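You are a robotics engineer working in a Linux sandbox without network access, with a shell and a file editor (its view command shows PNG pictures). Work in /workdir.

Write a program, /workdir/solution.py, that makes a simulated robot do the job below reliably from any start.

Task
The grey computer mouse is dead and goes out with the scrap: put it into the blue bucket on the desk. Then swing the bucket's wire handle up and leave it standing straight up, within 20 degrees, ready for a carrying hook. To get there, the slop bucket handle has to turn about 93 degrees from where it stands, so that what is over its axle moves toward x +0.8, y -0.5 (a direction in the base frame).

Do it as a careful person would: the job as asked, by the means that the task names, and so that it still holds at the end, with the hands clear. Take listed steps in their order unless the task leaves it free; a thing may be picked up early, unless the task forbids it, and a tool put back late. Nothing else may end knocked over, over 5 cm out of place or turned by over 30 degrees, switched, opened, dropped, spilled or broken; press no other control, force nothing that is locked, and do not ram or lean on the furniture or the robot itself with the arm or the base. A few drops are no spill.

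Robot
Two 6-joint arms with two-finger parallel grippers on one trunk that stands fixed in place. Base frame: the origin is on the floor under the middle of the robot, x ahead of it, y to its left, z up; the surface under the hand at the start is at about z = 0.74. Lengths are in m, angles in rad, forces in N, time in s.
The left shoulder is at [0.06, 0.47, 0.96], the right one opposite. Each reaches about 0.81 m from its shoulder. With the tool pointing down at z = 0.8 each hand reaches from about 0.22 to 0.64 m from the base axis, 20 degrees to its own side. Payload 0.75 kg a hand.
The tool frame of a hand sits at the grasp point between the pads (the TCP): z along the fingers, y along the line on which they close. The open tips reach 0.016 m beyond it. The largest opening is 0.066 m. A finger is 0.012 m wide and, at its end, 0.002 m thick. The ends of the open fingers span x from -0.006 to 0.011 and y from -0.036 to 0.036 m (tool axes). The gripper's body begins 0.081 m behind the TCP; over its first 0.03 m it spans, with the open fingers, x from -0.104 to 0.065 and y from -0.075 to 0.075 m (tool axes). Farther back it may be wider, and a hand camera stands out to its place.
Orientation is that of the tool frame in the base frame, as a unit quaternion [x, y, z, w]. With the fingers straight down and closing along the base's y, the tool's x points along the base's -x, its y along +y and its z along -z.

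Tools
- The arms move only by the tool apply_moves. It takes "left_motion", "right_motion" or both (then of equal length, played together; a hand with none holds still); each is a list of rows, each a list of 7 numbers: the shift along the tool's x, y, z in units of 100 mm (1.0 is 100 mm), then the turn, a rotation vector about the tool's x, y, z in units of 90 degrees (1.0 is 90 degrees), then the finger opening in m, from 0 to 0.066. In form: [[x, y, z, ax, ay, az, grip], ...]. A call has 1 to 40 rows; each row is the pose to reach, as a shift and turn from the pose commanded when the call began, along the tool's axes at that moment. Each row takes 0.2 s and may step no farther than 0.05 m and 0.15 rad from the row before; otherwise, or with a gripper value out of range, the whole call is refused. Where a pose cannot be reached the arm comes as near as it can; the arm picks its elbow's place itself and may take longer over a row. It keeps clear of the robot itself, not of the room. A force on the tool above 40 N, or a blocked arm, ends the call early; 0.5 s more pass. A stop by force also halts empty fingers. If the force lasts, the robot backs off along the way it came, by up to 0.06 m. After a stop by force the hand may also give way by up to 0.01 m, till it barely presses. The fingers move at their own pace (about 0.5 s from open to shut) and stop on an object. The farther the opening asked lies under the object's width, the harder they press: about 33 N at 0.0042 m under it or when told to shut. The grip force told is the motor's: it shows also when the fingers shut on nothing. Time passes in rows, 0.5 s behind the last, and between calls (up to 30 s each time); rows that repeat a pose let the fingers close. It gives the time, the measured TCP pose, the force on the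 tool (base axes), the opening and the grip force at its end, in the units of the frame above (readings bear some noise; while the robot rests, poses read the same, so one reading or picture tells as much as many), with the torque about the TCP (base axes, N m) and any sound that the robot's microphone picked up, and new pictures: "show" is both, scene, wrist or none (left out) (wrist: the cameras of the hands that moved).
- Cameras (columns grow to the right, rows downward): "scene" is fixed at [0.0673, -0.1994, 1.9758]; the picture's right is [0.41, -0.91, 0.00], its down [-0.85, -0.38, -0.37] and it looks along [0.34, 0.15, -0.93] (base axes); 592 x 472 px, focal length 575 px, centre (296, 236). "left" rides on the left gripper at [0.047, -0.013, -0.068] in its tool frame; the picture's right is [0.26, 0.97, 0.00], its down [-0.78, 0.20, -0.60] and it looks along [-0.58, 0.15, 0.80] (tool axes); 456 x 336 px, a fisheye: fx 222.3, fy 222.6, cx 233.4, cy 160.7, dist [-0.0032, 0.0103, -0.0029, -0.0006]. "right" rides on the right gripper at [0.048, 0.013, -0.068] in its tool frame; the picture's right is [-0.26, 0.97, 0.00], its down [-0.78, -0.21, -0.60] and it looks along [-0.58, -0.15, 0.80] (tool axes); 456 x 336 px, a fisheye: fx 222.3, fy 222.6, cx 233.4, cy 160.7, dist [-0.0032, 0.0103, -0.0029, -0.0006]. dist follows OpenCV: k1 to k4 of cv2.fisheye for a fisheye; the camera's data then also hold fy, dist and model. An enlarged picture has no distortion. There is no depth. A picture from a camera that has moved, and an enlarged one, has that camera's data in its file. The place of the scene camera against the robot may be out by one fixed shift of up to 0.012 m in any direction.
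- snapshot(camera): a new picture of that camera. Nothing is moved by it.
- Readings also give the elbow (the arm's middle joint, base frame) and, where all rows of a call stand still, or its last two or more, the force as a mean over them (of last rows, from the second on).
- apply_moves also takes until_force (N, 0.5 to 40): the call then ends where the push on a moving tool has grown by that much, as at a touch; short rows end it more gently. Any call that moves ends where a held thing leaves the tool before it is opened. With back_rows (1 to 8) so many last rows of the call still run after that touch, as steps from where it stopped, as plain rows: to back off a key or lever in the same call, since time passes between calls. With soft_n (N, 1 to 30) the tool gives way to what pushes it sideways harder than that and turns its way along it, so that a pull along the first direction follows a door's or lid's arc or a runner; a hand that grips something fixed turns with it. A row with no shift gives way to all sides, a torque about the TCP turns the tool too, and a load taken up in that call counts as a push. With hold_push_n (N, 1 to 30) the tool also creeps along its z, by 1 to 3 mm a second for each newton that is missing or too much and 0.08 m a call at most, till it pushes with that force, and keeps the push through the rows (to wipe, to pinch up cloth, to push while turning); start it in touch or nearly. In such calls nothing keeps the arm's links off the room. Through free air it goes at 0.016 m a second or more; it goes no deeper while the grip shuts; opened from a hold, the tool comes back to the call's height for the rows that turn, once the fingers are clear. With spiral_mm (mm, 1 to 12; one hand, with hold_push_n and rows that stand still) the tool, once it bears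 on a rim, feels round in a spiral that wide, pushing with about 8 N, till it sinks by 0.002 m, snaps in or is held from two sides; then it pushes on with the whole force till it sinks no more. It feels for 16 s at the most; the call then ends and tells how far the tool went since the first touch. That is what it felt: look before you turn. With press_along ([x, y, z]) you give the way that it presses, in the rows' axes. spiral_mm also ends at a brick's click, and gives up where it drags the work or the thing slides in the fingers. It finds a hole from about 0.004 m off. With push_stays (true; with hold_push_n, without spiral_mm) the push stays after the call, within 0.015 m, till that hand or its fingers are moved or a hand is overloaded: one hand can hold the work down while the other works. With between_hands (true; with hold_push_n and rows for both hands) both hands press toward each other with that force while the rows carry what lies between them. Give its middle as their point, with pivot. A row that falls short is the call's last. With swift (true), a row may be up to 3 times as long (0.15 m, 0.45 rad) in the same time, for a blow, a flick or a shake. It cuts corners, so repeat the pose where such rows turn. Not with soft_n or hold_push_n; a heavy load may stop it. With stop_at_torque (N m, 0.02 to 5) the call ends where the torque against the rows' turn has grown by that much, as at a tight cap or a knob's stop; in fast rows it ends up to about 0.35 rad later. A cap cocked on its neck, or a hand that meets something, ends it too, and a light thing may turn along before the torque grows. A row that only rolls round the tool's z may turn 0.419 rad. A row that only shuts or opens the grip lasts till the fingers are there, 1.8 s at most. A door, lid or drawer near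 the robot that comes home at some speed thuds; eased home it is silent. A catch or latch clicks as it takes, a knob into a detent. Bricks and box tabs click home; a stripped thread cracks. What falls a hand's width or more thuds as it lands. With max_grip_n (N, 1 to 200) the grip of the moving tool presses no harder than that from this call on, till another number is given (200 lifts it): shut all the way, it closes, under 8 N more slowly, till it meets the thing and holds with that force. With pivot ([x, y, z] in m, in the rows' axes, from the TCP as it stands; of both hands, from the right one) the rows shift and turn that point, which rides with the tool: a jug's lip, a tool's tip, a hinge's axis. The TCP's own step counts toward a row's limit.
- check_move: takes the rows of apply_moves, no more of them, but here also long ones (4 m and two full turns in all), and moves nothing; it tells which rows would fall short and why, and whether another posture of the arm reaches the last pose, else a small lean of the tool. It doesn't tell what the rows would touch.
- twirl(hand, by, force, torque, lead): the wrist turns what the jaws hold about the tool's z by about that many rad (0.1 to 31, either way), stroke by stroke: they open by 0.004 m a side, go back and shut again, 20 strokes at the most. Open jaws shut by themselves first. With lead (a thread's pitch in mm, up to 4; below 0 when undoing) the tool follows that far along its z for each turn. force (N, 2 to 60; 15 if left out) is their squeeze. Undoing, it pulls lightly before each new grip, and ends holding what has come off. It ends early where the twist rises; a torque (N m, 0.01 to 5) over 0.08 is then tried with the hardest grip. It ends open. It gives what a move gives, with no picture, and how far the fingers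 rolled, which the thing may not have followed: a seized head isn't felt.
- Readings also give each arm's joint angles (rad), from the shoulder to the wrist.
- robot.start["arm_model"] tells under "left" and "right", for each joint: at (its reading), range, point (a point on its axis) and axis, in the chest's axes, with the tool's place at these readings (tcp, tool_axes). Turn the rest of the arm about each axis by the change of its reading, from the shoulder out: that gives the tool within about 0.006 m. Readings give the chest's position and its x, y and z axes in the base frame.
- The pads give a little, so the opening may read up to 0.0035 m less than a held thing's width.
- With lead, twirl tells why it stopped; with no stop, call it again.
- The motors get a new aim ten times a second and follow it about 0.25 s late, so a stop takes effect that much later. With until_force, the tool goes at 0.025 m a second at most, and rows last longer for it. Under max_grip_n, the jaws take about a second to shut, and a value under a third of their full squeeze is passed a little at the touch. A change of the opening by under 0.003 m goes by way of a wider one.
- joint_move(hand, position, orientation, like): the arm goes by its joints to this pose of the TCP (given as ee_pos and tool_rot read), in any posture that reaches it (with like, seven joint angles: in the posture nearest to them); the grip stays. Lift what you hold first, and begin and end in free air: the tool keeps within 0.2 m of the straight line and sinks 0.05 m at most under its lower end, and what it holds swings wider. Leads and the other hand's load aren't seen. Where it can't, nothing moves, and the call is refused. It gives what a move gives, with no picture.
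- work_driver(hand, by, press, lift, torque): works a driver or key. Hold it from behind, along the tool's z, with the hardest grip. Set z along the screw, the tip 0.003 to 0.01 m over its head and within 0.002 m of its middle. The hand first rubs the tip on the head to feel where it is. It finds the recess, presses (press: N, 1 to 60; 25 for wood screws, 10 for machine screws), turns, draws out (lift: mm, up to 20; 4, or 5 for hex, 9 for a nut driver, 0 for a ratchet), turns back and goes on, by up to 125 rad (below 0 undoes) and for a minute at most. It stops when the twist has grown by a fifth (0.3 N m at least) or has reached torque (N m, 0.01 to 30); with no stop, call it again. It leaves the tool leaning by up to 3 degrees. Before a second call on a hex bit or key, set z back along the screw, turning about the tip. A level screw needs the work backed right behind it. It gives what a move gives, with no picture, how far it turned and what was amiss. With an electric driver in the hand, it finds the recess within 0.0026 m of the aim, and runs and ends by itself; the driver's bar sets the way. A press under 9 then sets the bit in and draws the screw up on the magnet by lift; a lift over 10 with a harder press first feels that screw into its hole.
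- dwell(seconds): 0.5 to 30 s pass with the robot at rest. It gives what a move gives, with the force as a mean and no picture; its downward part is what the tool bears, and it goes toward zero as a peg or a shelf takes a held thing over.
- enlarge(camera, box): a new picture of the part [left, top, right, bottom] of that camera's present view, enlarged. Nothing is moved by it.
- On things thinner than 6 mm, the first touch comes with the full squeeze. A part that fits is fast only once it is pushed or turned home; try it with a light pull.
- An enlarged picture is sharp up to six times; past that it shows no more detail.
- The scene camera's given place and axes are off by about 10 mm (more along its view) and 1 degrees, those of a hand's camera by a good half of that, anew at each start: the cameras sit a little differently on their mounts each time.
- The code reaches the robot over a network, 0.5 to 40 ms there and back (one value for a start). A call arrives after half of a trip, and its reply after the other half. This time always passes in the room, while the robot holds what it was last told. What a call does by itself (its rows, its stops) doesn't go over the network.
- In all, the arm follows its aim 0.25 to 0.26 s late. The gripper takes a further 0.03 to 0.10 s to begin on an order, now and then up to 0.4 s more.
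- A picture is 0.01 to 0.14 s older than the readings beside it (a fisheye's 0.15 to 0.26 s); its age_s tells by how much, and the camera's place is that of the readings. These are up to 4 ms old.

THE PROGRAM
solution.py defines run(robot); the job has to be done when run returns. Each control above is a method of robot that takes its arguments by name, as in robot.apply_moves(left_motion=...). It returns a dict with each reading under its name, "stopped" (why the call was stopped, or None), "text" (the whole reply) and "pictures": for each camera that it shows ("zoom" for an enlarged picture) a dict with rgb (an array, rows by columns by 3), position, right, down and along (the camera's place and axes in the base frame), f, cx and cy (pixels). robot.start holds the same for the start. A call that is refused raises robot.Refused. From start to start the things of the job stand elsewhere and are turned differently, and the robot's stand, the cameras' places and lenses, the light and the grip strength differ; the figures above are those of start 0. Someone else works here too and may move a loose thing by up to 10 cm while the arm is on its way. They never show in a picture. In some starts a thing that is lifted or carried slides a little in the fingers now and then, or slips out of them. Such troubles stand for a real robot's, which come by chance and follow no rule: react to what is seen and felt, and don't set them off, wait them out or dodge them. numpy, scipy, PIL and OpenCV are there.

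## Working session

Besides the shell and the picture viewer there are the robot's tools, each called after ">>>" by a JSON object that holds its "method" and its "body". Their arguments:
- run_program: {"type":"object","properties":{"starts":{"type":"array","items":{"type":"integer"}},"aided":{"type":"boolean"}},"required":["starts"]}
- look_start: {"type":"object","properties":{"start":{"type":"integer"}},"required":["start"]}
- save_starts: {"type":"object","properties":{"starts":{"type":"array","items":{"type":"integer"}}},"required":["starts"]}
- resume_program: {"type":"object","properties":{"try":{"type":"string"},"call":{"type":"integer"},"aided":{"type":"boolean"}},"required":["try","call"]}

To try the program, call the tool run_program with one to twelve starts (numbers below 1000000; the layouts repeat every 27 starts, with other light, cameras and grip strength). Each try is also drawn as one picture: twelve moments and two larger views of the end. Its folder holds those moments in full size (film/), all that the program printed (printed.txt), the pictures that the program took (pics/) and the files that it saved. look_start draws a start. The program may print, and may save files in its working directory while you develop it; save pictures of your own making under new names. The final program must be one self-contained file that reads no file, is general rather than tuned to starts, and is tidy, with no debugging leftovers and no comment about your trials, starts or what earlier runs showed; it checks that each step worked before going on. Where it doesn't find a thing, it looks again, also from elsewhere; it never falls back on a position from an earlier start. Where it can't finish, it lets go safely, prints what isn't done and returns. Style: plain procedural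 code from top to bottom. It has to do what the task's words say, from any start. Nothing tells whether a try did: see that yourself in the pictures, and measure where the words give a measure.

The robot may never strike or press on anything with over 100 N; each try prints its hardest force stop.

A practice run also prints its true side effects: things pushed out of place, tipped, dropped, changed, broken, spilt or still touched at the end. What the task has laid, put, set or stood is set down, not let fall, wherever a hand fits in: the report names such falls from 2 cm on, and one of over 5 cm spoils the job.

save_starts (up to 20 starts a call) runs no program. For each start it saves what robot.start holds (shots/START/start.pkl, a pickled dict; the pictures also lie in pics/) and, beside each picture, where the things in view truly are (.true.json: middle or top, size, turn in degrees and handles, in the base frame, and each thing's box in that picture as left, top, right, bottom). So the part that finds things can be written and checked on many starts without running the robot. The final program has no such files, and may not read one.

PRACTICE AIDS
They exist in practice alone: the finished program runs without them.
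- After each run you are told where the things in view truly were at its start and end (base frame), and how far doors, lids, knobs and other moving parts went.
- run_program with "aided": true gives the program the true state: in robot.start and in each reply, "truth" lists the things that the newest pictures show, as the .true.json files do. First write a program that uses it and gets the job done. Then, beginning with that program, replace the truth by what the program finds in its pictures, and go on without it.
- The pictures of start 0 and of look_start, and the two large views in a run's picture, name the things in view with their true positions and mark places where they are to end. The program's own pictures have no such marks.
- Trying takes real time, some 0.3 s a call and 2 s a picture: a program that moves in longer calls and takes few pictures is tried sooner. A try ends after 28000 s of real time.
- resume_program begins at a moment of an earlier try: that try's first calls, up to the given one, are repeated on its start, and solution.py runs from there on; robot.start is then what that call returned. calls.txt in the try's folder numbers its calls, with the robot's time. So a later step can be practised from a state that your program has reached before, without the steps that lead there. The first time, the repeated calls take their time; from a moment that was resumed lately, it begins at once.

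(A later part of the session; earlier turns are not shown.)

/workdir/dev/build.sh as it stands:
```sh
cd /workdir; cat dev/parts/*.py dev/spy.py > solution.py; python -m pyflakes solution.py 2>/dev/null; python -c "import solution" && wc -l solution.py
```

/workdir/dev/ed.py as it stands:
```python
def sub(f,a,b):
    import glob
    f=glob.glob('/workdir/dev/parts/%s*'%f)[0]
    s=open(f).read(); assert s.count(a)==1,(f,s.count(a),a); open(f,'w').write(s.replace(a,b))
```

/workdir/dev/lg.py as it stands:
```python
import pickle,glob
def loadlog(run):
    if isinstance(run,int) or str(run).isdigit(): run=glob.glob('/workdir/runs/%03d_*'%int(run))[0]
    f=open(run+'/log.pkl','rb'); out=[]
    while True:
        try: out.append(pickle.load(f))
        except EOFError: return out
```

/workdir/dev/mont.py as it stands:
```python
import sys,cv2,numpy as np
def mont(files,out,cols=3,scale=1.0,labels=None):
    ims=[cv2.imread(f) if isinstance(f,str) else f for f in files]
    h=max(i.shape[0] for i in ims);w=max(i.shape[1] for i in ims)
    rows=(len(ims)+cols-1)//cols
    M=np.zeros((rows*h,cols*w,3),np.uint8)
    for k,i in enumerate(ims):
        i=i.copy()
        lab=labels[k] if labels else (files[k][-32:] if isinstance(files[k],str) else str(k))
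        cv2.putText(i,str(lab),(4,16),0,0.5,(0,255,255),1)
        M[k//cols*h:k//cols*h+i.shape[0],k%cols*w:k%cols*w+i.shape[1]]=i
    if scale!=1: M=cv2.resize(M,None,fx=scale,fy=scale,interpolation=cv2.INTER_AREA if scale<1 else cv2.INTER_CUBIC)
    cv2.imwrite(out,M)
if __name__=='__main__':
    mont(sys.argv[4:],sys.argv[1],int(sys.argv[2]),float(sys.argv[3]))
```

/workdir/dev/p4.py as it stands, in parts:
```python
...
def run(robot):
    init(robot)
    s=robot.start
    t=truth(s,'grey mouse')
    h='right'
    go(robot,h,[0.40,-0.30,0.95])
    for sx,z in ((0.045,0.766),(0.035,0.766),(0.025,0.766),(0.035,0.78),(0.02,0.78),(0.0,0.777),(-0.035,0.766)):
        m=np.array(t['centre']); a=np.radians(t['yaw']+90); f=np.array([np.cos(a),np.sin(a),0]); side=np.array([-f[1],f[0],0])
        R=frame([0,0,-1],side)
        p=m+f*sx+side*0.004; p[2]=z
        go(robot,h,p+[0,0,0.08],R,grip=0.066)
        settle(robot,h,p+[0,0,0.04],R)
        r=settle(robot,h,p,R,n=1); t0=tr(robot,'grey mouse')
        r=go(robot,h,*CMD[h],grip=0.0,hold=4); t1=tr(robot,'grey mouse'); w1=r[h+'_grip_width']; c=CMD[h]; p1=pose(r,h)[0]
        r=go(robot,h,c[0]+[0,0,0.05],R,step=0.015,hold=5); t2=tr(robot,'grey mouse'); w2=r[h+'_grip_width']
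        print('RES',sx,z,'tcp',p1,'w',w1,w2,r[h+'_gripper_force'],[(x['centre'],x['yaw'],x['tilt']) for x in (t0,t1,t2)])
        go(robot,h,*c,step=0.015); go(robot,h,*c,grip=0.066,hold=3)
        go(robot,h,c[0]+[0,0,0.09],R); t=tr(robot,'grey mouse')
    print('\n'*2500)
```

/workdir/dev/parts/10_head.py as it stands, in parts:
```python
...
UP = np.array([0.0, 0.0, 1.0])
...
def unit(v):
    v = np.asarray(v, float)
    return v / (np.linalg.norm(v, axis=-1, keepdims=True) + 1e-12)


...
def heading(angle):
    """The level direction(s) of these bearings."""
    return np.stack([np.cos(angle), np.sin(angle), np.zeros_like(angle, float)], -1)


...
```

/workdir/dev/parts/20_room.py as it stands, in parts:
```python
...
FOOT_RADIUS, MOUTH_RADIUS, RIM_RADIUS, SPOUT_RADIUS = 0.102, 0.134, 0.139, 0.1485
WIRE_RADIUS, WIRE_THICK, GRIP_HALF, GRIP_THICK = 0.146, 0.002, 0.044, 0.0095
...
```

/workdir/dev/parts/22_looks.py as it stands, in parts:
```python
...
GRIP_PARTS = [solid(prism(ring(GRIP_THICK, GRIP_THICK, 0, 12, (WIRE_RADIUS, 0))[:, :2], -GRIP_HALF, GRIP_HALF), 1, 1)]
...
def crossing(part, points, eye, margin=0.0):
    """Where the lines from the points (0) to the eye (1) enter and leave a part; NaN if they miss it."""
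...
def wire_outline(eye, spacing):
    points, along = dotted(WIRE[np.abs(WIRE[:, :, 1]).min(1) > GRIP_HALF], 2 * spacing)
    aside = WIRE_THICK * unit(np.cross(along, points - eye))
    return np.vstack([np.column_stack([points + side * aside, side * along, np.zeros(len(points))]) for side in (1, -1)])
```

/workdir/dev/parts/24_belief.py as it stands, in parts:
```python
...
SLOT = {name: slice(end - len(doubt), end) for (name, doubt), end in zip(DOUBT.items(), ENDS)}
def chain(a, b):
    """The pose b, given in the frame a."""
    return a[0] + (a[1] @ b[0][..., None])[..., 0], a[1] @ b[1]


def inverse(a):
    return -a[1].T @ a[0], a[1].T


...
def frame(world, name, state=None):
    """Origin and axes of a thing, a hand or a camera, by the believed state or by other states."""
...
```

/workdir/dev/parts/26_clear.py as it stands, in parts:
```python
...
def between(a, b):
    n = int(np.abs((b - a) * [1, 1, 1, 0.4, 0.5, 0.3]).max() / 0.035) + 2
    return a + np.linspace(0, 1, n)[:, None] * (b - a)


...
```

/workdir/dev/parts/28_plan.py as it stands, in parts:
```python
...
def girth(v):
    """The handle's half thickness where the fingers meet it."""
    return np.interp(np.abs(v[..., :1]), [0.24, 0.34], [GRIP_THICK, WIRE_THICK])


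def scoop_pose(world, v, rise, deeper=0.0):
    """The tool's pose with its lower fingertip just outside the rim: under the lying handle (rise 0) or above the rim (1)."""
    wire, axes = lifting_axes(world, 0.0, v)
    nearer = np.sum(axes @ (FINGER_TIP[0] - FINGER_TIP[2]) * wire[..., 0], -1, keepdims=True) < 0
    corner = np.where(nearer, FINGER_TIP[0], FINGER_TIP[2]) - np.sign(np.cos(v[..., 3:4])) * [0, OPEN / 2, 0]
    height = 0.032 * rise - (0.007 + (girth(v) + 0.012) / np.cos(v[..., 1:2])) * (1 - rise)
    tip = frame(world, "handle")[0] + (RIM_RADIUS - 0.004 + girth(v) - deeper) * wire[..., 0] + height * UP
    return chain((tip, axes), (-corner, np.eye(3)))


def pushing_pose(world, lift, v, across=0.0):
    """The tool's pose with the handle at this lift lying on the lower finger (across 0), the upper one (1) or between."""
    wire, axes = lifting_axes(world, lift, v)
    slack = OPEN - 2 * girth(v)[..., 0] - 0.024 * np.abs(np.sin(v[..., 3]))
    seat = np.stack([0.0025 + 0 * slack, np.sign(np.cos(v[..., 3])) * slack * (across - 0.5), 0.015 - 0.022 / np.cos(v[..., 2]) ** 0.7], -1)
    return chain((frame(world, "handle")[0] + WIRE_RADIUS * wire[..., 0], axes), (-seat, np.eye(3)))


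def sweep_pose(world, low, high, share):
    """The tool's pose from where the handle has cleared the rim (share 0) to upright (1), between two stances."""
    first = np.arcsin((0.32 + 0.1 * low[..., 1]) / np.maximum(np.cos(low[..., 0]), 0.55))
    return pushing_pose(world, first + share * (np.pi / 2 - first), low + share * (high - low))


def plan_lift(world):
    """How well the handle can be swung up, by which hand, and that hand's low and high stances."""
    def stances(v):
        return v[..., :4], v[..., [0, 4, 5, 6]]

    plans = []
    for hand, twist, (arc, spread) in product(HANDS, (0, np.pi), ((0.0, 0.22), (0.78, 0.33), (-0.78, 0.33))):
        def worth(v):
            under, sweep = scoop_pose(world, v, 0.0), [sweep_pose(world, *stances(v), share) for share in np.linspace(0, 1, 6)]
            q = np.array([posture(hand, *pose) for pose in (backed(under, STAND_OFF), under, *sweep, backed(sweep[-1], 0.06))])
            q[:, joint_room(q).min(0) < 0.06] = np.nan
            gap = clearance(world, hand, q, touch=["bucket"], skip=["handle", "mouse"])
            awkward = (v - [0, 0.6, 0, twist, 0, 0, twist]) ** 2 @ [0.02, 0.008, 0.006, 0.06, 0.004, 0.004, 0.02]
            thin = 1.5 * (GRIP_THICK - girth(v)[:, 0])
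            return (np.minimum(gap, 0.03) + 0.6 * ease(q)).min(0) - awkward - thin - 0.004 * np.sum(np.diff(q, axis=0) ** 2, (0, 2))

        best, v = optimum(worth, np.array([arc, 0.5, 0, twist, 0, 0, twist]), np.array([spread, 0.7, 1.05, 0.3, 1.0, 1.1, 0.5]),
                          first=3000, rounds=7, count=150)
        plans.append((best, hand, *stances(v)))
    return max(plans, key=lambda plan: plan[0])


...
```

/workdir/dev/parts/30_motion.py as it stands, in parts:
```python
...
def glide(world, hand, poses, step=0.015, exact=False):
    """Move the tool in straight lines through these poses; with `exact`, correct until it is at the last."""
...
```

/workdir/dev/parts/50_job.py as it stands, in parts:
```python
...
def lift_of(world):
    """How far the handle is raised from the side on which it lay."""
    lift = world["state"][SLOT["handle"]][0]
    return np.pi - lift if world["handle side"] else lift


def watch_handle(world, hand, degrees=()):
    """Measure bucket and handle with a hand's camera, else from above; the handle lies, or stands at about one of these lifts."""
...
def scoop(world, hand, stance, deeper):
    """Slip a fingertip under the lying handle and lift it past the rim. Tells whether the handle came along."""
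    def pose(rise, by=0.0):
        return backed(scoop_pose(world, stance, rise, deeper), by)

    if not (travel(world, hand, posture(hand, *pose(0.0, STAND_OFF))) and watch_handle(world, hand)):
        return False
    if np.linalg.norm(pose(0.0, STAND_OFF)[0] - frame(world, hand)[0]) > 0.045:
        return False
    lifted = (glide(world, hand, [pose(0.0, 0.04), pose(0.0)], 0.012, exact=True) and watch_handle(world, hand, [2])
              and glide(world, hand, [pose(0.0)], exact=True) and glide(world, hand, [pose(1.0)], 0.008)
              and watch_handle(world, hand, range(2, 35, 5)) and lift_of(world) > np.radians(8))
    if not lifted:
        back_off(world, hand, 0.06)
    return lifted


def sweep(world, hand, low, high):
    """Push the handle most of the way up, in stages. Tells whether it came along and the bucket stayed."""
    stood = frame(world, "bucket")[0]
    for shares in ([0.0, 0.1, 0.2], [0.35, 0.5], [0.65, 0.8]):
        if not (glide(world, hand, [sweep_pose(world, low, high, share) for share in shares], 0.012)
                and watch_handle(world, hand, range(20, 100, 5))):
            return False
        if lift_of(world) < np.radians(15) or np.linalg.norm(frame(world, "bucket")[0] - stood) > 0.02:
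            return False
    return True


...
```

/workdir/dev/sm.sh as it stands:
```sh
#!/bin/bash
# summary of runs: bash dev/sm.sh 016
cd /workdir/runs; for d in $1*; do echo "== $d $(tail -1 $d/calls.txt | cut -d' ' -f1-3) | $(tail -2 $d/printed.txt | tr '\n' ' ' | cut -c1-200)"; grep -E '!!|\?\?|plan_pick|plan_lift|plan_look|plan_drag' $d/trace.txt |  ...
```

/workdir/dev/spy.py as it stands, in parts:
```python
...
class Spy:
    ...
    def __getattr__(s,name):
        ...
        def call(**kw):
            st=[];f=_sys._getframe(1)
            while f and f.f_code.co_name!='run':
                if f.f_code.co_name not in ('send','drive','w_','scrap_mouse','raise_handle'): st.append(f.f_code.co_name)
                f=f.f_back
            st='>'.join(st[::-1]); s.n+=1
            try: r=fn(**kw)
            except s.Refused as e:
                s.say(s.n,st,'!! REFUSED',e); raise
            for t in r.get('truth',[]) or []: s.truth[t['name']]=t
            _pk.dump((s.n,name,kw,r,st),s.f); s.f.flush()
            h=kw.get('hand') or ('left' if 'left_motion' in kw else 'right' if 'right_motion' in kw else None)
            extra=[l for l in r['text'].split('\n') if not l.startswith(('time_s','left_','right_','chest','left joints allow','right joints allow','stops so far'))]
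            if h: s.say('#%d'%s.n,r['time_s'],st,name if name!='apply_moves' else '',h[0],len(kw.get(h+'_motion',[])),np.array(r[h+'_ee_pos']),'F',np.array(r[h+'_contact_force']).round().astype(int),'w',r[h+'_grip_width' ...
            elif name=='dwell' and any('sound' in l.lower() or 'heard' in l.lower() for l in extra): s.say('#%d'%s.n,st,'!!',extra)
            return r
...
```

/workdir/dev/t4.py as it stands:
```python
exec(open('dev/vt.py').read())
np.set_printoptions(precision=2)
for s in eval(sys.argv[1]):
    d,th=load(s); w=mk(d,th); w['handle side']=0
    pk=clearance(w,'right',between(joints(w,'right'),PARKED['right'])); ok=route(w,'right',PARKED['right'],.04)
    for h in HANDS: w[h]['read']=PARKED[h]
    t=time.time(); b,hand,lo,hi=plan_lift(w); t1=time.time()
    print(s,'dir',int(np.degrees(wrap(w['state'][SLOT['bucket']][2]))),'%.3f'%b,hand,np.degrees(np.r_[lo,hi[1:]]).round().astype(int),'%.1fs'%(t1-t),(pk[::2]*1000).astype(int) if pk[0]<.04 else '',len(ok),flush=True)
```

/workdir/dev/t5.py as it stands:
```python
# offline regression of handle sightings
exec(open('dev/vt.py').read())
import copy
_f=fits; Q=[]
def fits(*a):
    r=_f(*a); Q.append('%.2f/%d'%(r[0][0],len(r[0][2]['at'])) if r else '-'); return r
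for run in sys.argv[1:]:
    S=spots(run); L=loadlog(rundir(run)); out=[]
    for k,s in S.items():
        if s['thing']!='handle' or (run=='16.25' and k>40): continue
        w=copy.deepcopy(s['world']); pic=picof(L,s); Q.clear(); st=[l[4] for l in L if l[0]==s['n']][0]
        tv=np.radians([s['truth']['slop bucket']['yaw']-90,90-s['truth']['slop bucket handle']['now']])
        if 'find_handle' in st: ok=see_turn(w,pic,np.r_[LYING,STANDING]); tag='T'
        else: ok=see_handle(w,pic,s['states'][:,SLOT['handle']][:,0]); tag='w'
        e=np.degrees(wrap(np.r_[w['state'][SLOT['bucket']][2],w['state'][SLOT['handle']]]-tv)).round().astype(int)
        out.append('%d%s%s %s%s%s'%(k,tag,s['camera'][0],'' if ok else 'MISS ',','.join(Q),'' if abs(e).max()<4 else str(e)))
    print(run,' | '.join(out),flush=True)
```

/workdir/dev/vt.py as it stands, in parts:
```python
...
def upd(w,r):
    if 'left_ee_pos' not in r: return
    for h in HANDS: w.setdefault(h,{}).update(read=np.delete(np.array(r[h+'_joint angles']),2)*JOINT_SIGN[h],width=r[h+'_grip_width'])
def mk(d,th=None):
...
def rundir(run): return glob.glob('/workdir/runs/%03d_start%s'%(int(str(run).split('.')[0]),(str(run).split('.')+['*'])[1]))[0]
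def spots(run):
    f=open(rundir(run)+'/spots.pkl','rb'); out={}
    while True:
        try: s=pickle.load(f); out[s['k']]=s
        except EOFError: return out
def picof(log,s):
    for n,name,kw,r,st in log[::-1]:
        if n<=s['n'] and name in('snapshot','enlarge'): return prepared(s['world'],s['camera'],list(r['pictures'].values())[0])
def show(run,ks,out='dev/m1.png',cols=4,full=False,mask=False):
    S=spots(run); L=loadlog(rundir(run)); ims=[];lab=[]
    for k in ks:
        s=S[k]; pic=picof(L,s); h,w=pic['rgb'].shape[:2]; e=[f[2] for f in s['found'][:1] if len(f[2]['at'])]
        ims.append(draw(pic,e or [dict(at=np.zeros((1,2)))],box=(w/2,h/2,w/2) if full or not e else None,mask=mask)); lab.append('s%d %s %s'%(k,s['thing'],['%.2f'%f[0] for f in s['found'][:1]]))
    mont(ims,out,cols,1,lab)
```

>>> {"method": "run_program", "body": {"starts": [8,25,7,14,26], "aided": true}}

```text
start 8: the program ran to its end; ended at 179 s after 121 calls; force stops 0; side effects: none; picture: runs/018_start8/film.png
truly, at the start (base frame, m): grey mouse middle [0.553, -0.202, 0.762], turned -118.0 degrees; slop bucket middle [0.483, 0.277, 0.872], turned 81.0 degrees; slop bucket handle middle [0.614, 0.255, 0.978], turned to 93.0 degrees (shut 93.0, open -93.0); microphone middle [0.396, -0.52, 1.338], turned to 0.0 degrees (shut 0.0, open 80.0); grey headphones middle [0.52, -0.485, 1.121], turned -90.0 degrees; white memory card middle [0.29, 0.61, 0.759], turned -90.0 degrees; green memory card middle [0.27, 0.61, 0.759], turned -90.0 degrees; black memory card middle [0.25, 0.61, 0.759], turned -90.0 degrees; computer music button middle [0.376, 0.669, 0.788], slid to -0.0 (shut 0.0, open 0.003); inkjet scanner output flap middle [0.573,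 -0.302, 1.446], turned to -0.0 degrees (shut 0.0, open 62.0); inkjet scanner power button middle [0.619, -0.407, 1.442], slid to -0.0 (shut 0.0, open 0.003); blue memory card middle [0.21, 0.61, 0.759], turned -90.0 degrees; memory card rack middle [0.25, 0.61, 0.747], turned -90.0 degrees; channel one fader middle [0.492, -0.655, 0.802], slid to -0.0 (shut 0.0, open 0.055); computer backup button middle [0.376, 0.711, 0.788], slid to -0.0 (shut 0.0, open 0.003)
truly, at the end (base frame, m): grey mouse middle [0.486, 0.257, 0.763], turned 35.0 degrees; slop bucket middle [0.48, 0.277, 0.872], turned 79.0 degrees; slop bucket handle middle [0.477, 0.278, 1.118], turned to -1.4 degrees (shut 93.0, open -93.0); grey headphones middle [0.52, -0.485, 1.121], turned -90.0 degrees; microphone middle [0.396, -0.52, 1.338], turned to 0.0 degrees (shut 0.0, open 80.0); black memory card middle [0.25, 0.61, 0.759], turned -90.0 degrees; green memory card middle [0.27, 0.61, 0.759], turned -90.0 degrees; white memory card middle [0.29, 0.61, 0.759], turned -90.0 degrees; channel one fader middle [0.492, -0.655, 0.802], slid to -0.0 (shut 0.0, open 0.055); memory card rack middle [0.25, 0.61, 0.747], turned -90.0 degrees; channel two fader middle [0.492, -0.685, 0.802], slid to -0.0 (shut 0.0, open 0.055); channel three fader middle [0.508, -0.715, 0.805], slid to 0.017 (shut 0.0, open 0.055); channel one pan knob middle [0.58, -0.655, 0.822], turned to 120.0 degrees (shut 0.0, open 240.0)
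truly, parts that move: slop bucket handle turns from 93 (shut) to -93 (open) degrees: 93 at the start, -1.4 to 93 on the way, -1.4 at the end; microphone turns from 0 (shut) to 80 (open) degrees: 0 at the start, 0 to 0 on the way, 0 at the end; computer music button slides from 0 (shut) to 3 (open) mm: -0 at the start, -0 to -0 on the way, -0 at the end; inkjet scanner output flap turns from 0 (shut) to 62 (open) degrees: -0 at the start, -0 to -0 on the way, -0 at the end; inkjet scanner power button slides from 0 (shut) to 3 (open) mm: -0 at the start, -0 to -0 on the way, -0 at the end; channel one fader slides from 0 (shut) to 55 (open) mm: -0 at the start, -0 to -0 on the way, -0 at the end; computer backup button slides from 0 (shut) to 3 (open) mm: -0 at the start, -0 to -0 on the way, -0 at the end; computer write button slides from 0 (shut) to 3 (open) mm: -0 at the start, -0 to -0 on the way, -0 at the end
The mouse lies in the bucket and the handle stands upright.

start 25: the program ran to its end; ended at 254 s after 170 calls; force stops 0; side effects: none; picture: runs/018_start25/film.png
truly, at the start (base frame, m): grey mouse middle [0.479, -0.402, 0.762], turned -118.0 degrees; slop bucket middle [0.459, 0.029, 0.872], turned -88.0 degrees; slop bucket handle middle [0.326, 0.025, 0.978], turned to 93.0 degrees (shut 93.0, open -93.0); grey headphones middle [0.52, -0.685, 1.121], turned -90.0 degrees; computer music button middle [0.376, 0.469, 0.788], slid to -0.0 (shut 0.0, open 0.003); computer backup button middle [0.376, 0.511, 0.788], slid to -0.0 (shut 0.0, open 0.003); computer write button middle [0.376, 0.553, 0.788], slid to -0.0 (shut 0.0, open 0.003); inkjet scanner output flap middle [0.573, -0.502, 1.446], turned to -0.0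 degrees (shut 0.0, open 62.0); black memory card middle [0.25, 0.41, 0.759], turned -90.0 degrees; red memory card middle [0.23, 0.41, 0.759], turned -90.0 degrees; blue memory card middle [0.21, 0.41, 0.759], turned -90.0 degrees; computer middle [0.45, 0.51, 0.785], turned -90.0 degrees; memory card rack middle [0.25, 0.41, 0.747], turned -90.0 degrees
truly, at the end (base frame, m): grey mouse middle [0.45, 0.024, 0.763], turned 108.0 degrees; slop bucket middle [0.463, 0.028, 0.872], turned -88.0 degrees; slop bucket handle middle [0.458, 0.028, 1.118], turned to 2.3 degrees (shut 93.0, open -93.0); grey headphones middle [0.52, -0.685, 1.121], turned -90.0 degrees; computer backup button middle [0.376, 0.511, 0.788], slid to -0.0 (shut 0.0, open 0.003); mouse mat middle [0.412, -0.3, 0.741], turned -180.0 degrees; computer music button middle [0.376, 0.469, 0.788], slid to -0.0 (shut 0.0, open 0.003); blue memory card middle [0.21, 0.41, 0.759], turned -90.0 degrees; red memory card middle [0.23, 0.41, 0.759], turned -90.0 degrees; black memory card middle [0.25, 0.41, 0.759], turned -90.0 degrees; microphone middle [0.396, -0.72, 1.338], turned to 0.0 degrees (shut 0.0, open 80.0); memory card rack middle [0.25, 0.41, 0.747], turned -90.0 degrees; computer middle [0.45, 0.51, 0.785], turned -90.0 degrees
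truly, parts that move: slop bucket handle turns from 93 (shut) to -93 (open) degrees: 93 at the start, 2.3 to 93 on the way, 2.3 at the end; computer music button slides from 0 (shut) to 3 (open) mm: -0 at the start, -0 to -0 on the way, -0 at the end; computer backup button slides from 0 (shut) to 3 (open) mm: -0 at the start, -0 to -0 on the way, -0 at the end; computer write button slides from 0 (shut) to 3 (open) mm: -0 at the start, -0 to -0 on the way, -0 at the end; inkjet scanner output flap turns from 0 (shut) to 62 (open) degrees: -0 at the start, -0 to -0 on the way, -0 at the end; channel one fader slides from 0 (shut) to 55 (open) mm: -0 at the start, -0 to -0 on the way, -0 at the end; microphone turns from 0 (shut) to 80 (open) degrees: 0 at the start, 0 to 0 on the way, 0 at the end
The mouse lies in the bucket and the handle stands upright.

start 7: the program ran to its end; ended at 253 s after 171 calls; force stops 0; side effects: slop bucket was pushed out of place; picture: runs/018_start7/film.png
truly, at the start (base frame, m): grey mouse middle [0.541, -0.352, 0.762], turned -118.0 degrees; slop bucket middle [0.435, 0.165, 0.872], turned 112.0 degrees; slop bucket handle middle [0.558, 0.215, 0.978], turned to 93.0 degrees (shut 93.0, open -93.0); grey headphones middle [0.52, -0.635, 1.121], turned -90.0 degrees; computer music button middle [0.376, 0.519, 0.788], slid to -0.0 (shut 0.0, open 0.003); computer backup button middle [0.376, 0.561, 0.788], slid to -0.0 (shut 0.0, open 0.003); computer write button middle [0.376, 0.603, 0.788], slid to -0.0 (shut 0.0, open 0.003); blue memory card middle [0.21, 0.46, 0.759], turned -90.0 degrees; memory card rack middle [0.25, 0.46, 0.747], turned -90.0 degrees; computer power button middle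 [0.376, 0.645, 0.788], slid to -0.0 (shut 0.0, open 0.003); computer middle [0.45, 0.56, 0.785], turned -90.0 degrees
truly, at the end (base frame, m): grey mouse middle [0.413, 0.139, 0.763], turned 106.0 degrees; slop bucket middle [0.387, 0.126, 0.872], turned 112.0 degrees; slop bucket handle middle [0.394, 0.129, 1.118], turned to 3.1 degrees (shut 93.0, open -93.0); grey headphones middle [0.52, -0.635, 1.121], turned -90.0 degrees; computer backup button middle [0.376, 0.561, 0.788], slid to -0.0 (shut 0.0, open 0.003); computer music button middle [0.376, 0.519, 0.788], slid to -0.0 (shut 0.0, open 0.003); computer write button middle [0.376, 0.603, 0.788], slid to -0.0 (shut 0.0, open 0.003); blue memory card middle [0.21, 0.46, 0.759], turned -90.0 degrees; red memory card middle [0.23, 0.46, 0.759], turned -90.0 degrees; black memory card middle [0.25, 0.46, 0.759], turned -90.0 degrees; computer power button middle [0.376, 0.645, 0.788], slid to -0.0 (shut 0.0, open 0.003); green memory card middle [0.27, 0.46, 0.759], turned -90.0 degrees; white memory card middle [0.29, 0.46, 0.759], turned -90.0 degrees; memory card rack middle [0.25, 0.46, 0.747], turned -90.0 degrees; computer middle [0.45, 0.56, 0.785], turned -90.0 degrees; mouse mat middle [0.474, -0.25, 0.741], turned 180.0 degrees
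truly, parts that move: slop bucket handle turns from 93 (shut) to -93 (open) degrees: 93 at the start, 3.1 to 93 on the way, 3.1 at the end; computer music button slides from 0 (shut) to 3 (open) mm: -0 at the start, -0 to -0 on the way, -0 at the end; computer backup button slides from 0 (shut) to 3 (open) mm: -0 at the start, -0 to -0 on the way, -0 at the end; computer write button slides from 0 (shut) to 3 (open) mm: -0 at the start, -0 to -0 on the way, -0 at the end; computer power button slides from 0 (shut) to 3 (open) mm: -0 at the start, -0 to -0 on the way, -0 at the end; microphone turns from 0 (shut) to 80 (open) degrees: 0 at the start, 0 to 0 on the way, 0 at the end
The mouse lies in the bucket and the handle stands upright.

start 14: the program ran to its end; ended at 226 s after 153 calls; force stops 0; side effects: slop bucket was pushed out of place; picture: runs/018_start14/film.png
truly, at the start (base frame, m): grey mouse middle [0.486, -0.202, 0.762], turned -118.0 degrees; slop bucket middle [0.441, 0.266, 0.872], turned 39.0 degrees; slop bucket handle middle [0.524, 0.163, 0.978], turned to 93.0 degrees (shut 93.0, open -93.0); grey headphones middle [0.52, -0.485, 1.121], turned -90.0 degrees; computer music button middle [0.376, 0.669, 0.788], slid to -0.0 (shut 0.0, open 0.003); red memory card middle [0.23, 0.61, 0.759], turned -90.0 degrees; blue memory card middle [0.21, 0.61, 0.759], turned -90.0 degrees; memory card rack middle [0.25, 0.61, 0.747], turned -90.0 degrees; microphone boom middle [0.534, -0.7, 1.456], turned to 0.0 degrees (shut 0.0, open 70.0); computer backup button middle [0.376, 0.711, 0.788], slid to -0.0 (shut 0.0, open 0.003)
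truly, at the end (base frame, m): grey mouse middle [0.446, 0.325, 0.763], turned 112.0 degrees; slop bucket middle [0.429, 0.328, 0.872], turned 39.0 degrees; slop bucket handle middle [0.43, 0.327, 1.118], turned to 0.7 degrees (shut 93.0, open -93.0); grey headphones middle [0.52, -0.485, 1.121], turned -90.0 degrees; blue memory card middle [0.21, 0.61, 0.759], turned -90.0 degrees; red memory card middle [0.23, 0.61, 0.759], turned -90.0 degrees; black memory card middle [0.25, 0.61, 0.759], turned -90.0 degrees; green memory card middle [0.27, 0.61, 0.759], turned -90.0 degrees; white memory card middle [0.29, 0.61, 0.759], turned -90.0 degrees; memory card rack middle [0.25, 0.61, 0.747], turned -90.0 degrees; computer music button middle [0.376, 0.669, 0.788], slid to -0.0 (shut 0.0, open 0.003); computer backup button middle [0.376, 0.711, 0.788], slid to -0.0 (shut 0.0, open 0.003); computer write button middle [0.376, 0.753, 0.788], slid to -0.0 (shut 0.0, open 0.003)
truly, parts that move: slop bucket handle turns from 93 (shut) to -93 (open) degrees: 93 at the start, 0.7 to 93 on the way, 0.7 at the end; computer music button slides from 0 (shut) to 3 (open) mm: -0 at the start, -0 to -0 on the way, -0 at the end; microphone boom turns from 0 (shut) to 70 (open) degrees: 0 at the start, 0 to 0 on the way, 0 at the end; computer backup button slides from 0 (shut) to 3 (open) mm: -0 at the start, -0 to -0 on the way, -0 at the end; curved monitor power switch turns from 0 (shut) to 24 (open) degrees: 24 at the start, 24 to 24 on the way, 24 at the end; channel one fader slides from 0 (shut) to 55 (open) mm: -0 at the start, -0 to -0 on the way, -0 at the end; channel two fader slides from 0 (shut) to 55 (open) mm: -0 at the start, -0 to -0 on the way, -0 at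 the end; channel three fader slides from 0 (shut) to 55 (open) mm: 17 at the start, 17 to 17 on the way, 17 at the end
The mouse lies in the bucket and the handle stands upright.

start 26: the program ran to its end; ended at 326 s after 226 calls; force stops 0; side effects: slop bucket was pushed out of place; picture: runs/018_start26/film.png
truly, at the start (base frame, m): grey mouse middle [0.554, -0.202, 0.762], turned -118.0 degrees; slop bucket middle [0.432, 0.297, 0.872], turned 91.0 degrees; slop bucket handle middle [0.565, 0.299, 0.978], turned to 93.0 degrees (shut 93.0, open -93.0); grey headphones middle [0.52, -0.485, 1.121], turned -90.0 degrees; blue memory card middle [0.21, 0.61, 0.759], turned -90.0 degrees; memory card rack middle [0.25, 0.61, 0.747], turned -90.0 degrees; channel one fader middle [0.492, -0.655, 0.802], slid to -0.0 (shut 0.0, open 0.055)
truly, at the end (base frame, m): grey mouse middle [0.399, 0.17, 0.763], turned 54.0 degrees; slop bucket middle [0.4, 0.161, 0.872], turned 106.0 degrees; slop bucket handle middle [0.402, 0.162, 1.118], turned to 1.0 degrees (shut 93.0, open -93.0); grey headphones middle [0.52, -0.485, 1.121], turned -90.0 degrees; blue memory card middle [0.21, 0.61, 0.759], turned -90.0 degrees; red memory card middle [0.23, 0.61, 0.759], turned -90.0 degrees; black memory card middle [0.25, 0.61, 0.759], turned -90.0 degrees; green memory card middle [0.27, 0.61, 0.759], turned -90.0 degrees; white memory card middle [0.29, 0.61, 0.759], turned -90.0 degrees; channel one fader middle [0.492, -0.655, 0.802], slid to -0.0 (shut 0.0, open 0.055); memory card rack middle [0.25, 0.61, 0.747], turned -90.0 degrees; computer music button middle [0.376, 0.669, 0.788], slid to -0.0 (shut 0.0, open 0.003);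 computer backup button middle [0.376, 0.711, 0.788], slid to -0.0 (shut 0.0, open 0.003); computer write button middle [0.376, 0.753, 0.788], slid to -0.0 (shut 0.0, open 0.003); channel one pan knob middle [0.58, -0.655, 0.822], turned to 120.0 degrees (shut 0.0, open 240.0)
truly, parts that move: slop bucket handle turns from 93 (shut) to -93 (open) degrees: 93 at the start, 1 to 93 on the way, 1 at the end; channel one fader slides from 0 (shut) to 55 (open) mm: -0 at the start, -0 to -0 on the way, -0 at the end; channel one pan knob turns from 0 (shut) to 240 (open) degrees: 120 at the start, 120 to 120 on the way, 120 at the end; computer music button slides from 0 (shut) to 3 (open) mm: -0 at the start, -0 to -0 on the way, -0 at the end; curved monitor power switch turns from 0 (shut) to 24 (open) degrees: 24 at the start, 24 to 24 on the way, 24 at the end; channel two fader slides from 0 (shut) to 55 (open) mm: -0 at the start, -0 to -0 on the way, -0 at the end; channel three fader slides from 0 (shut) to 55 (open) mm: 17 at the start, 17 to 17 on the way, 17 at the end; microphone turns from 0 (shut) to 80 (open) degrees: 0 at the start, 0 to 0 on the way, 0 at the end
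The mouse lies in the bucket and the handle stands upright.
```

```bash
cd /workdir; cat > dev/bk.py <<'EOF'
# true bucket shift (mm), turn, tilt and handle angle over the run
exec(open('dev/vt.py').read())
for run in sys.argv[1:]:
    L=loadlog(rundir(run)); b0=None; last=None; out=[]
    for n,name,kw,r,st in L:
        th={t['name']:t for t in r.get('truth') or []}
        if 'slop bucket' in th and name in('start','snapshot','enlarge'):
            b=th['slop bucket']; b0=b0 or b
            v=(*((np.array(b['centre'])-b0['centre'])*1000).round().astype(int).tolist(),round(b['yaw']-b0['yaw']),round(b.get('tilt',0)),round(th.get('slop bucket handle',{}).get('now',-999)))
            if last is None or np.abs(np.subtract(v,last)).max()>1: out.append('#%d %s %s'%(n,st.split('>')[1 if st.startswith('swing') else 0],str(v).replace(' ',''))); last=v
    print(run,' | '.join(out))
EOF
python3 dev/bk.py 18.8 18.25 18.7 18.14 18.26; bash dev/sm.sh 018 | grep -v plan_pick
```

```text
18.8 #0  (0,0,0,0,0,93) | #102 scoop (1,0,0,0,0,66) | #105 sweep (-2,1,0,-1,0,43) | #108 sweep (-3,1,0,-2,0,25) | #111 sweep (-3,0,0,-2,0,9) | #114 true_up (-3,0,0,-2,0,0)
18.25 #0  (0,0,0,0,0,93) | #149 scoop (0,0,0,0,0,74) | #152 sweep (4,-1,0,0,0,57) | #155 sweep (4,-1,0,0,0,34) | #158 sweep (4,-1,0,0,0,14) | #163 true_up (4,-1,0,0,0,2)
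18.7 #0  (0,0,0,0,0,93) | #102 scoop (0,0,0,0,0,71) | #105 sweep (-6,-5,0,0,0,58) | #108 sweep (-21,-14,0,2,0,42) | #111 survey (-21,-13,0,2,0,93) | #127 scoop (-21,-13,0,2,0,71) | #130 sweep (-30,-23,0,1,0,58) | #133 sweep (-43,-32,0,1,0,41) | #136 survey (-43,-32,0,1,0,93) | #152 scoop (-43,-32,0,1,0,72) | #155 sweep (-47,-38,0,0,0,56) | #158 sweep (-48,-39,0,0,0,34) | #161 sweep (-48,-39,0,0,0,14) | #164 true_up (-48,-39,0,0,0,3)
18.14 #0  (0,0,0,0,0,93) | #103 scoop (-1,1,0,0,0,73) | #106 sweep (-1,16,0,0,0,60) | #109 sweep (-6,38,0,-2,0,93) | #131 scoop (-6,38,0,-2,0,71) | #134 sweep (-8,51,0,0,0,57) | #137 sweep (-12,62,0,0,0,38) | #140 sweep (-12,62,0,0,0,16) | #143 true_up (-12,62,0,0,0,3) | #146 true_up (-12,62,0,0,0,1)
18.26 #0  (0,0,0,0,0,93) | #40 pick (35,-71,0,11,0,93) | #154 scoop (35,-72,0,11,0,70) | #157 sweep (28,-84,0,10,0,52) | #160 sweep (17,-97,0,13,0,38) | #163 survey (16,-97,0,13,0,93) | #179 scoop (11,-102,0,13,0,74) | #182 sweep (1,-113,1,12,0,58) | #185 sweep (-19,-128,0,15,0,48) | #188 survey (-19,-128,0,15,0,93) | #204 scoop (-20,-128,0,16,0,70) | #207 sweep (-28,-134,0,15,0,57) | #210 sweep (-32,-136,0,15,0,35) | #213 sweep (-32,-136,0,15,0,15) | #216 true_up (-32,-136,0,15,0,4) | #219 true_up (-32,-136,0,15,0,1)
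== 018_start14 153 226.4 s | The mouse lies in the bucket and the handle stands upright. 
 s28 left bucket ?? MISS [0.24, 0.23, 0.0, 0.0, 'n34/117'] [ 0.444 0.263 -0.906] err [ 0.003 -0.003 -0.016] 0.1s
 plan_lift 0.006 left [-28 55 -36 179] 1.8s
 s45 left handle ?? MISS [0.36, 0.21, 0.16, 0.16, 'n30/124'] [0.558] err [0.611] 0.2s
 plan_lift 0.017 left [-13 53 -42 178] 2.0s
== 018_start25 170 253.5 s | The mouse lies in the bucket and the handle stands upright. 
#26 36.9 set_down>travel r 21 [ 0.493 -0.358 0.812] F [8 3 3] w 0.0 !! stopped in row 11 (right hand): the held thing left the tool
 ?? travel failed right [0.67 0.475 1.856 0.401 0.902 1.149]
#49 72.0 pick>glide r 6 [ 0.506 -0.382 0.801] F [1 0 0] w 0.0 !! stopped in row 6 (right hand): the held thing left the tool
 ?? glide failed right
 plan_lift 0.024 left [-6 27 13 -1] 3.1s
 s65 left handle ?? MISS [0.32, 0.18, 0.0, 0.0, 'n79/124'] [0.978] err [-0.357] 0.1s
 s66 left handle ?? MISS [0.32, 0.32, 0.3, 0.29, 'n71/124'] [0.978] err [-0.357] 0.2s
 s70 left handle ?? MISS [0.34, 0.34, 0.15, 0.04, 'n66/124'] [1.346] err [-0.184] 0.1s
== 018_start26 226 326.1 s | The mouse lies in the bucket and the handle stands upright. 
 ?? travel failed left [-0.96 0.757 1.123 -0.022 1.211 0.402]
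#74 109.7 pick>glide l 6 [0.367 0.026 0.8 ] F [-5 7 -1] w 0.0 !! stopped in row 6 (left hand): the held thing left the tool
 ?? glide failed left
 plan_lift 0.002 left [43 34 37 -4] 1.8s
 plan_lift 0.007 left [31 44 38 -5] 2.1s
 plan_lift 0.022 left [13 51 42 -1] 2.0s
== 018_start7 171 252.7 s | The mouse lies in the bucket and the handle stands upright. 
 plan_lift 0.010 left [13 56 42 -3] 2.1s
 plan_lift 0.023 left [12 52 38 1] 2.4s
 plan_lift 0.023 left [12 40 39 4] 2.2s
== 018_start8 121 179.1 s | The mouse lies in the bucket and the handle stands upright. 
 plan_lift -0.017 right [-59 2 -41 181] 1.5s
```

```bash
cd /workdir; cat > dev/gr.py <<'EOF'
# each pinch: believed and true pose of tool relative to mouse, width, and how it ended
exec(open('dev/vt.py').read())
np.set_printoptions(precision=1)
for d in sorted(sum((glob.glob('runs/%03d_*'%int(a)) for a in sys.argv[1:]),[])):
    run='%d.%s'%(int(d[5:8]),d.split('start')[1]); L=loadlog(d); S=spots(run)
    for i,(n,name,kw,r,st) in enumerate(L):
        if st.endswith('pick>fingers'):
            h='left' if 'left_motion' in kw else 'right'
            s=[s for s in S.values() if s['n']<n and s['thing']=='mouse'][-1]; w=s['world']; w['state']=s['found'][0][1]
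            p,a=chain(inverse(frame(w,'mouse')),frame(w,h)); tip=p+.016*a[:,2]
            ws=[]; end=''
            for n2,nm,kw2,r2,st2 in L[i:]:
                if h+'_grip_width' not in r2: continue
                if 'left the tool' in r2['text'] or r2[h+'_grip_width']<.02:
                    end='SLIP #%d dt %.1f dz %.0f dxy %.0f'%(n2,r2['time_s']-r['time_s'],1000*(r2[h+'_ee_pos'][2]-r[h+'_ee_pos'][2]),1000*np.linalg.norm(np.subtract(r2[h+'_ee_pos'],r[h+'_ee_pos'])[:2])); break
                if r2[h+'_grip_width']>.06: end='ok %.0fs'%(r2['time_s']-r['time_s']); break
                ws.append(r2[h+'_grip_width']*1000)
            print(run,'#%d'%n,h[0],'tilt %d'%np.degrees(np.arctan2(-a[0,2],-a[2,2])),'tip',tip*1000,'w %.1f..%.1f'%(ws[0],ws[-1]) if ws else '','F %.0f'%r[h+'_gripper_force'],end)
EOF
python3 dev/gr.py 14 15 16 18
```

```text
14.1 #23 r tilt -44 tip [35.2 -0.2 21.6] w 41.2..41.2 F 33 ok 16s
14.1 #46 l tilt 19 tip [38.8 -3.1 13.3] w 41.5..41.5 F 33 SLIP #47 dt 2.6 dz 27 dxy 4
14.1 #74 l tilt 14 tip [37.3  0.1 21. ] w 41.3..41.3 F 33 SLIP #75 dt 2.4 dz 36 dxy 2
14.1 #101 l tilt 12 tip [39.2  0.3 17.4] w 41.2..41.1 F 33 ok 35s
15.25 #24 r tilt -24 tip [38.2 -0.  17.4] w 41.2..41.2 F 32 ok 15s
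15.25 #47 l tilt 42 tip [34.5 -1.8 13.5] w 41.7..41.7 F 32 SLIP #49 dt 4.4 dz 156 dxy 92
15.3 #23 r tilt -41 tip [34.5 -0.4 19.7] w 41.4..41.4 F 33 ok 15s
15.3 #46 l tilt 17 tip [36.7 -2.6 14.9] w 41.2..41.2 F 33 SLIP #50 dt 5.5 dz 201 dxy 23
15.3 #74 l tilt 0 tip [39.8  1.1 16. ] w 41.2..41.2 F 33 ok 17s
15.6 #22 r tilt -47 tip [34.5  0.6 21.7] w 41.3..41.3 F 33 SLIP #24 dt 3.9 dz 45 dxy 69
15.6 #48 r tilt -43 tip [34.   0.6 22.5] w 41.4..41.4 F 34 ok 13s
15.6 #71 l tilt 33 tip [35.1  0.3 13.4] w 40.9..40.9 F 33 ok 21s
15.8 #22 r tilt -46 tip [34.  -1.8 20.6] w 41.4..41.4 F 30 ok 15s
15.8 #44 l tilt 0 tip [42.8 -1.7 12.8] w 41.6..41.3 F 30 ok 18s
16.25 #24 r tilt -12 tip [40.6  0.  11.5] w 41.1..41.1 F 32 ok 17s
16.25 #59 l tilt 38 tip [32.7 -0.2 10.4] w 41.1..41.1 F 32 SLIP #61 dt 4.3 dz 167 dxy 52
16.25 #92 r tilt -17 tip [39.6 -1.6 11.1] w 40.9..40.9 F 32 ok 8s
16.25 #127 l tilt 43 tip [31.3 -1.3 12. ] w 42.2..41.1 F 32 ok 33s
16.7 #24 r tilt -43 tip [35.9  0.1 18.4] w 41.3..41.3 F 33 ok 14s
16.7 #61 l tilt 34 tip [30.5 -0.4 10.7] w 42.6..42.2 F 33 ok 24s
16.8 #25 r tilt -46 tip [35.2 -0.9 17.2] w 41.6..41.3 F 30 ok 15s
16.8 #52 l tilt 3 tip [41.6 -0.4  8.7] w 41.3..41.3 F 30 ok 22s
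18.14 #24 r tilt -16 tip [41.5 -1.9 12.8] w 41.2..41.2 F 22 ok 15s
18.14 #57 l tilt 2 tip [38.8 -0.9 10.7] w 41.5..41.5 F 23 ok 26s
18.25 #24 r tilt -18 tip [40.4 -0.7 11.8] w 40.9..40.9 F 32 SLIP #26 dt 4.4 dz 42 dxy 62
18.25 #48 r tilt -20 tip [41.1 -1.5 13.2] w 41.1..41.1 F 32 SLIP #49 dt 2.3 dz 31 dxy 6
18.25 #71 r tilt -20 tip [39.6 -0.7 13.7] w 41.4..41.4 F 32 ok 16s
18.25 #106 l tilt 34 tip [31.6 -1.3 10. ] w 41.3..41.3 F 32 ok 25s
18.26 #25 r tilt -45 tip [34.5  2.3 18.9] w 41.5..41.3 F 33 ok 15s
18.26 #73 l tilt -9 tip [39.8 -0.8 11. ] w 41.3..41.3 F 33 SLIP #74 dt 2.7 dz 29 dxy 5
18.26 #111 l tilt -10 tip [39.   1.2 10.8] w 41.5..41.4 F 33 ok 25s
18.7 #24 r tilt -43 tip [35.4 -0.8 17.4] w 41.3..41.3 F 33 ok 16s
18.7 #62 l tilt 36 tip [35.1  0.7 15.1] w 41.1..41.1 F 33 ok 21s
18.8 #24 r tilt -46 tip [35.3 -0.6 18.3] w 41.4..41.3 F 30 ok 16s
18.8 #57 l tilt 14 tip [38.2 -0.5 10. ] w 41.3..41.3 F 30 ok 24s
```

```bash
cd /workdir
cat > /tmp/e.py <<'EOF'
exec(open('dev/ed.py').read())
sub('28','''    """The tool's pose with the handle at this lift lying on the lower finger (across 0), the upper one (1) or between."""
''','''    """The tool's pose with the handle at this lift lying on the lower finger (across 0), the upper one (1) or between.

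    The handle does not slide up a steeply tilted pad, so there it stays near the fingertip."""
''')
sub('28','''    seat = np.stack([0.0025 + 0 * slack, np.sign(np.cos(v[..., 3])) * slack * (across - 0.5), 0.015 - 0.022 / np.cos(v[..., 2]) ** 0.7], -1)
''','''    depth = np.interp(v[..., 1], [0.0, 0.4], [0.022, 0.011]) / np.cos(v[..., 2]) ** 0.7
    seat = np.stack([0.0025 + 0 * slack, np.sign(np.cos(v[..., 3])) * slack * (across - 0.5), 0.015 - depth], -1)
''')
sub('28','''    return pushing_pose(world, first + share * (np.pi / 2 - first), low + share * (high - low))
''','''    low = low - np.multiply.outer(np.clip(low[..., 1], 0, first), [0, 1, 0, 0])
    return pushing_pose(world, first + share * (np.pi / 2 - first), low + share * (high - low))
''')
sub('28','np.array([arc, 0.5, 0, twist, 0, 0, twist]), np.array([spread, 0.7, 1.05, 0.3, 1.0, 1.1, 0.5])','np.array([arc, 0.35, 0, twist, -0.45, 0, twist]), np.array([spread, 0.55, 1.05, 0.3, 0.55, 1.1, 0.5])')
sub('28','awkward = (v - [0, 0.6, 0, twist, 0, 0, twist]) ** 2 @ [0.02, 0.008, 0.006, 0.06, 0.004, 0.004, 0.02]','awkward = (v - [0, 0.5, 0, twist, -0.2, 0, twist]) ** 2 @ [0.02, 0.02, 0.006, 0.06, 0.004, 0.004, 0.02]')
sub('50','''    for shares in ([0.0, 0.1, 0.2], [0.35, 0.5], [0.65, 0.8]):
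        if not (glide(world, hand, [sweep_pose(world, low, high, share) for share in shares], 0.012)
                and watch_handle(world, hand, range(20, 100, 5))):
            return False
        if lift_of(world) < np.radians(15) or np.linalg.norm(frame(world, "bucket")[0] - stood) > 0.02:
''','''    poses = [sweep_pose(world, low, high, share) for share in np.linspace(0, 0.8, 8)]
    for stage in (poses[:4], poses[4:]):
        if not (glide(world, hand, stage, 0.012) and watch_handle(world, hand, range(30, 100, 5))):
            return False
        if lift_of(world) < np.radians(15) or np.linalg.norm(frame(world, "bucket")[0] - stood) > 0.03:
''')
EOF
python3 /tmp/e.py; bash dev/build.sh; cat > /tmp/a.py <<'EOF'
exec(open('dev/vt.py').read())
np.set_printoptions(precision=1)
# where does the handle sit on the finger after the scoop / during sweep (tool frame, mm)
for run,h in (('18.7','left'),('18.14','left'),('18.26','left'),('18.25','left'),('18.8','right')):
    S=spots(run); out=[]
    for k,s in S.items():
        if s['thing']=='handle' and s['camera']==h and s['found'] and s['found'][0][0]>.38:
            w=s['world']; w['state']=s['found'][0][1]; l=np.degrees(w['state'][SLOT['handle']][0])
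            if 10<l<60:
                o,a=chain(inverse(frame(w,h)),frame(w,'handle')); P=o+(WIRE_RADIUS*heading(np.linspace(-1.5,1.5,900)))@a.T
                p=P[np.argmin(np.abs(P[:,0]-.0025)+.1*np.abs(P[:,2]))]*1000; out.append('%d: y%.0f d%.0f'%(l,p[1],15-p[2]))
    print(run,' | '.join(out))
show('18.25',[65,70],full=True,cols=2)
EOF
python3 /tmp/a.py; export OMP_NUM_THREADS=1 OPENBLAS_NUM_THREADS=1; python3 dev/t4.py "[7,8,14,26,0,21]"
```

```text
1585 solution.py
18.7 19: y-20 d7 | 34: y-20 d9 | 49: y-21 d10 | 18: y-19 d2 | 34: y-20 d11 | 50: y-21 d10 | 18: y-20 d1 | 35: y-22 d17 | 56: y-24 d23
18.14 19: y27 d5 | 32: y30 d-2 | 19: y20 d3 | 35: y21 d14 | 55: y21 d21
18.26 18: y-29 d1 | 38: y-29 d7 | 53: y-29 d10 | 16: y-29 d2 | 33: y-28 d6 | 44: y-30 d-2 | 19: y-21 d6 | 34: y-21 d13 | 56: y-23 d19
18.25 15: y-22 d-2 | 34: y-23 d19 | 56: y-24 d15
18.8 22: y27 d-4 | 46: y30 d20
7 dir 22 0.011 left [13 44 57 -6 -3  8  3] 2.2s  20
8 dir -9 -0.020 right [-62   3 -38 182  -7 -15 186] 1.2s [ -5   2  12  23  34  44  55  68  82  95 105] 20
14 dir -51 0.005 left [-29  49 -41 184   1  -3 172] 1.3s [ -6   1  11  23  33  43  55  68  81  95 105] 20
26 dir 0 -0.000 left [45 27 46 -3  0  8 -1] 1.5s [ -5   2  11  23  33  43  55  68  81  95 105] 20
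0 dir 148 0.025 left [  5  38  13  -1 -44   7   2] 3.6s  20
21 dir 136 0.024 left [ -4  47  -4 180 -38  -6 178] 3.4s  20
```

View /workdir/dev/m1.png

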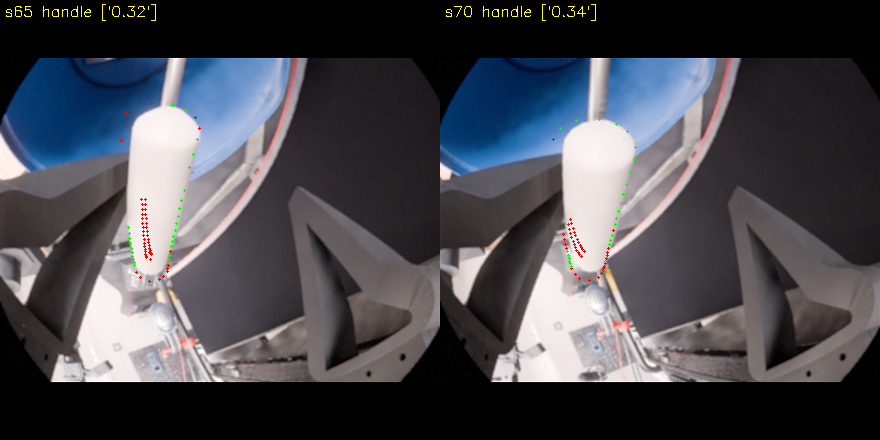

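```bash
cd /workdir; cat > /tmp/e.py <<'EOF'
exec(open('dev/ed.py').read())
sub('22','''    aside = WIRE_THICK * unit(np.cross(along, points - eye))
''','''    shown = ~(crossing(GRIP_PARTS[0], points, eye, WIRE_THICK)[1] > 0)
    points, along = points[shown], along[shown]
    aside = WIRE_THICK * unit(np.cross(along, points - eye))
''')
sub('28','''    tip = frame(world, "handle")[0] + (RIM_RADIUS - 0.004 + girth(v) - deeper) * wire[..., 0] + height * UP
''','''    radius = RIM_RADIUS + girth(v) - np.interp(height, [0.019, 0.032], [0.004, 0.009]) - deeper
    tip = frame(world, "handle")[0] + radius * wire[..., 0] + height * UP
''')
sub('28','''with its lower fingertip just outside the rim: under the lying handle (rise 0) or above the rim (1)."""''','''as its lower fingertip goes from under the lying handle (rise 0) up past the rim (1)."""''')
sub('50','glide(world, hand, [pose(1.0)], 0.008)','glide(world, hand, [pose(0.8), pose(1.0)], 0.008)')
EOF
python3 /tmp/e.py; bash dev/build.sh; cp /tmp/a.py dev/seat.py
```

```text
1588 solution.py
```

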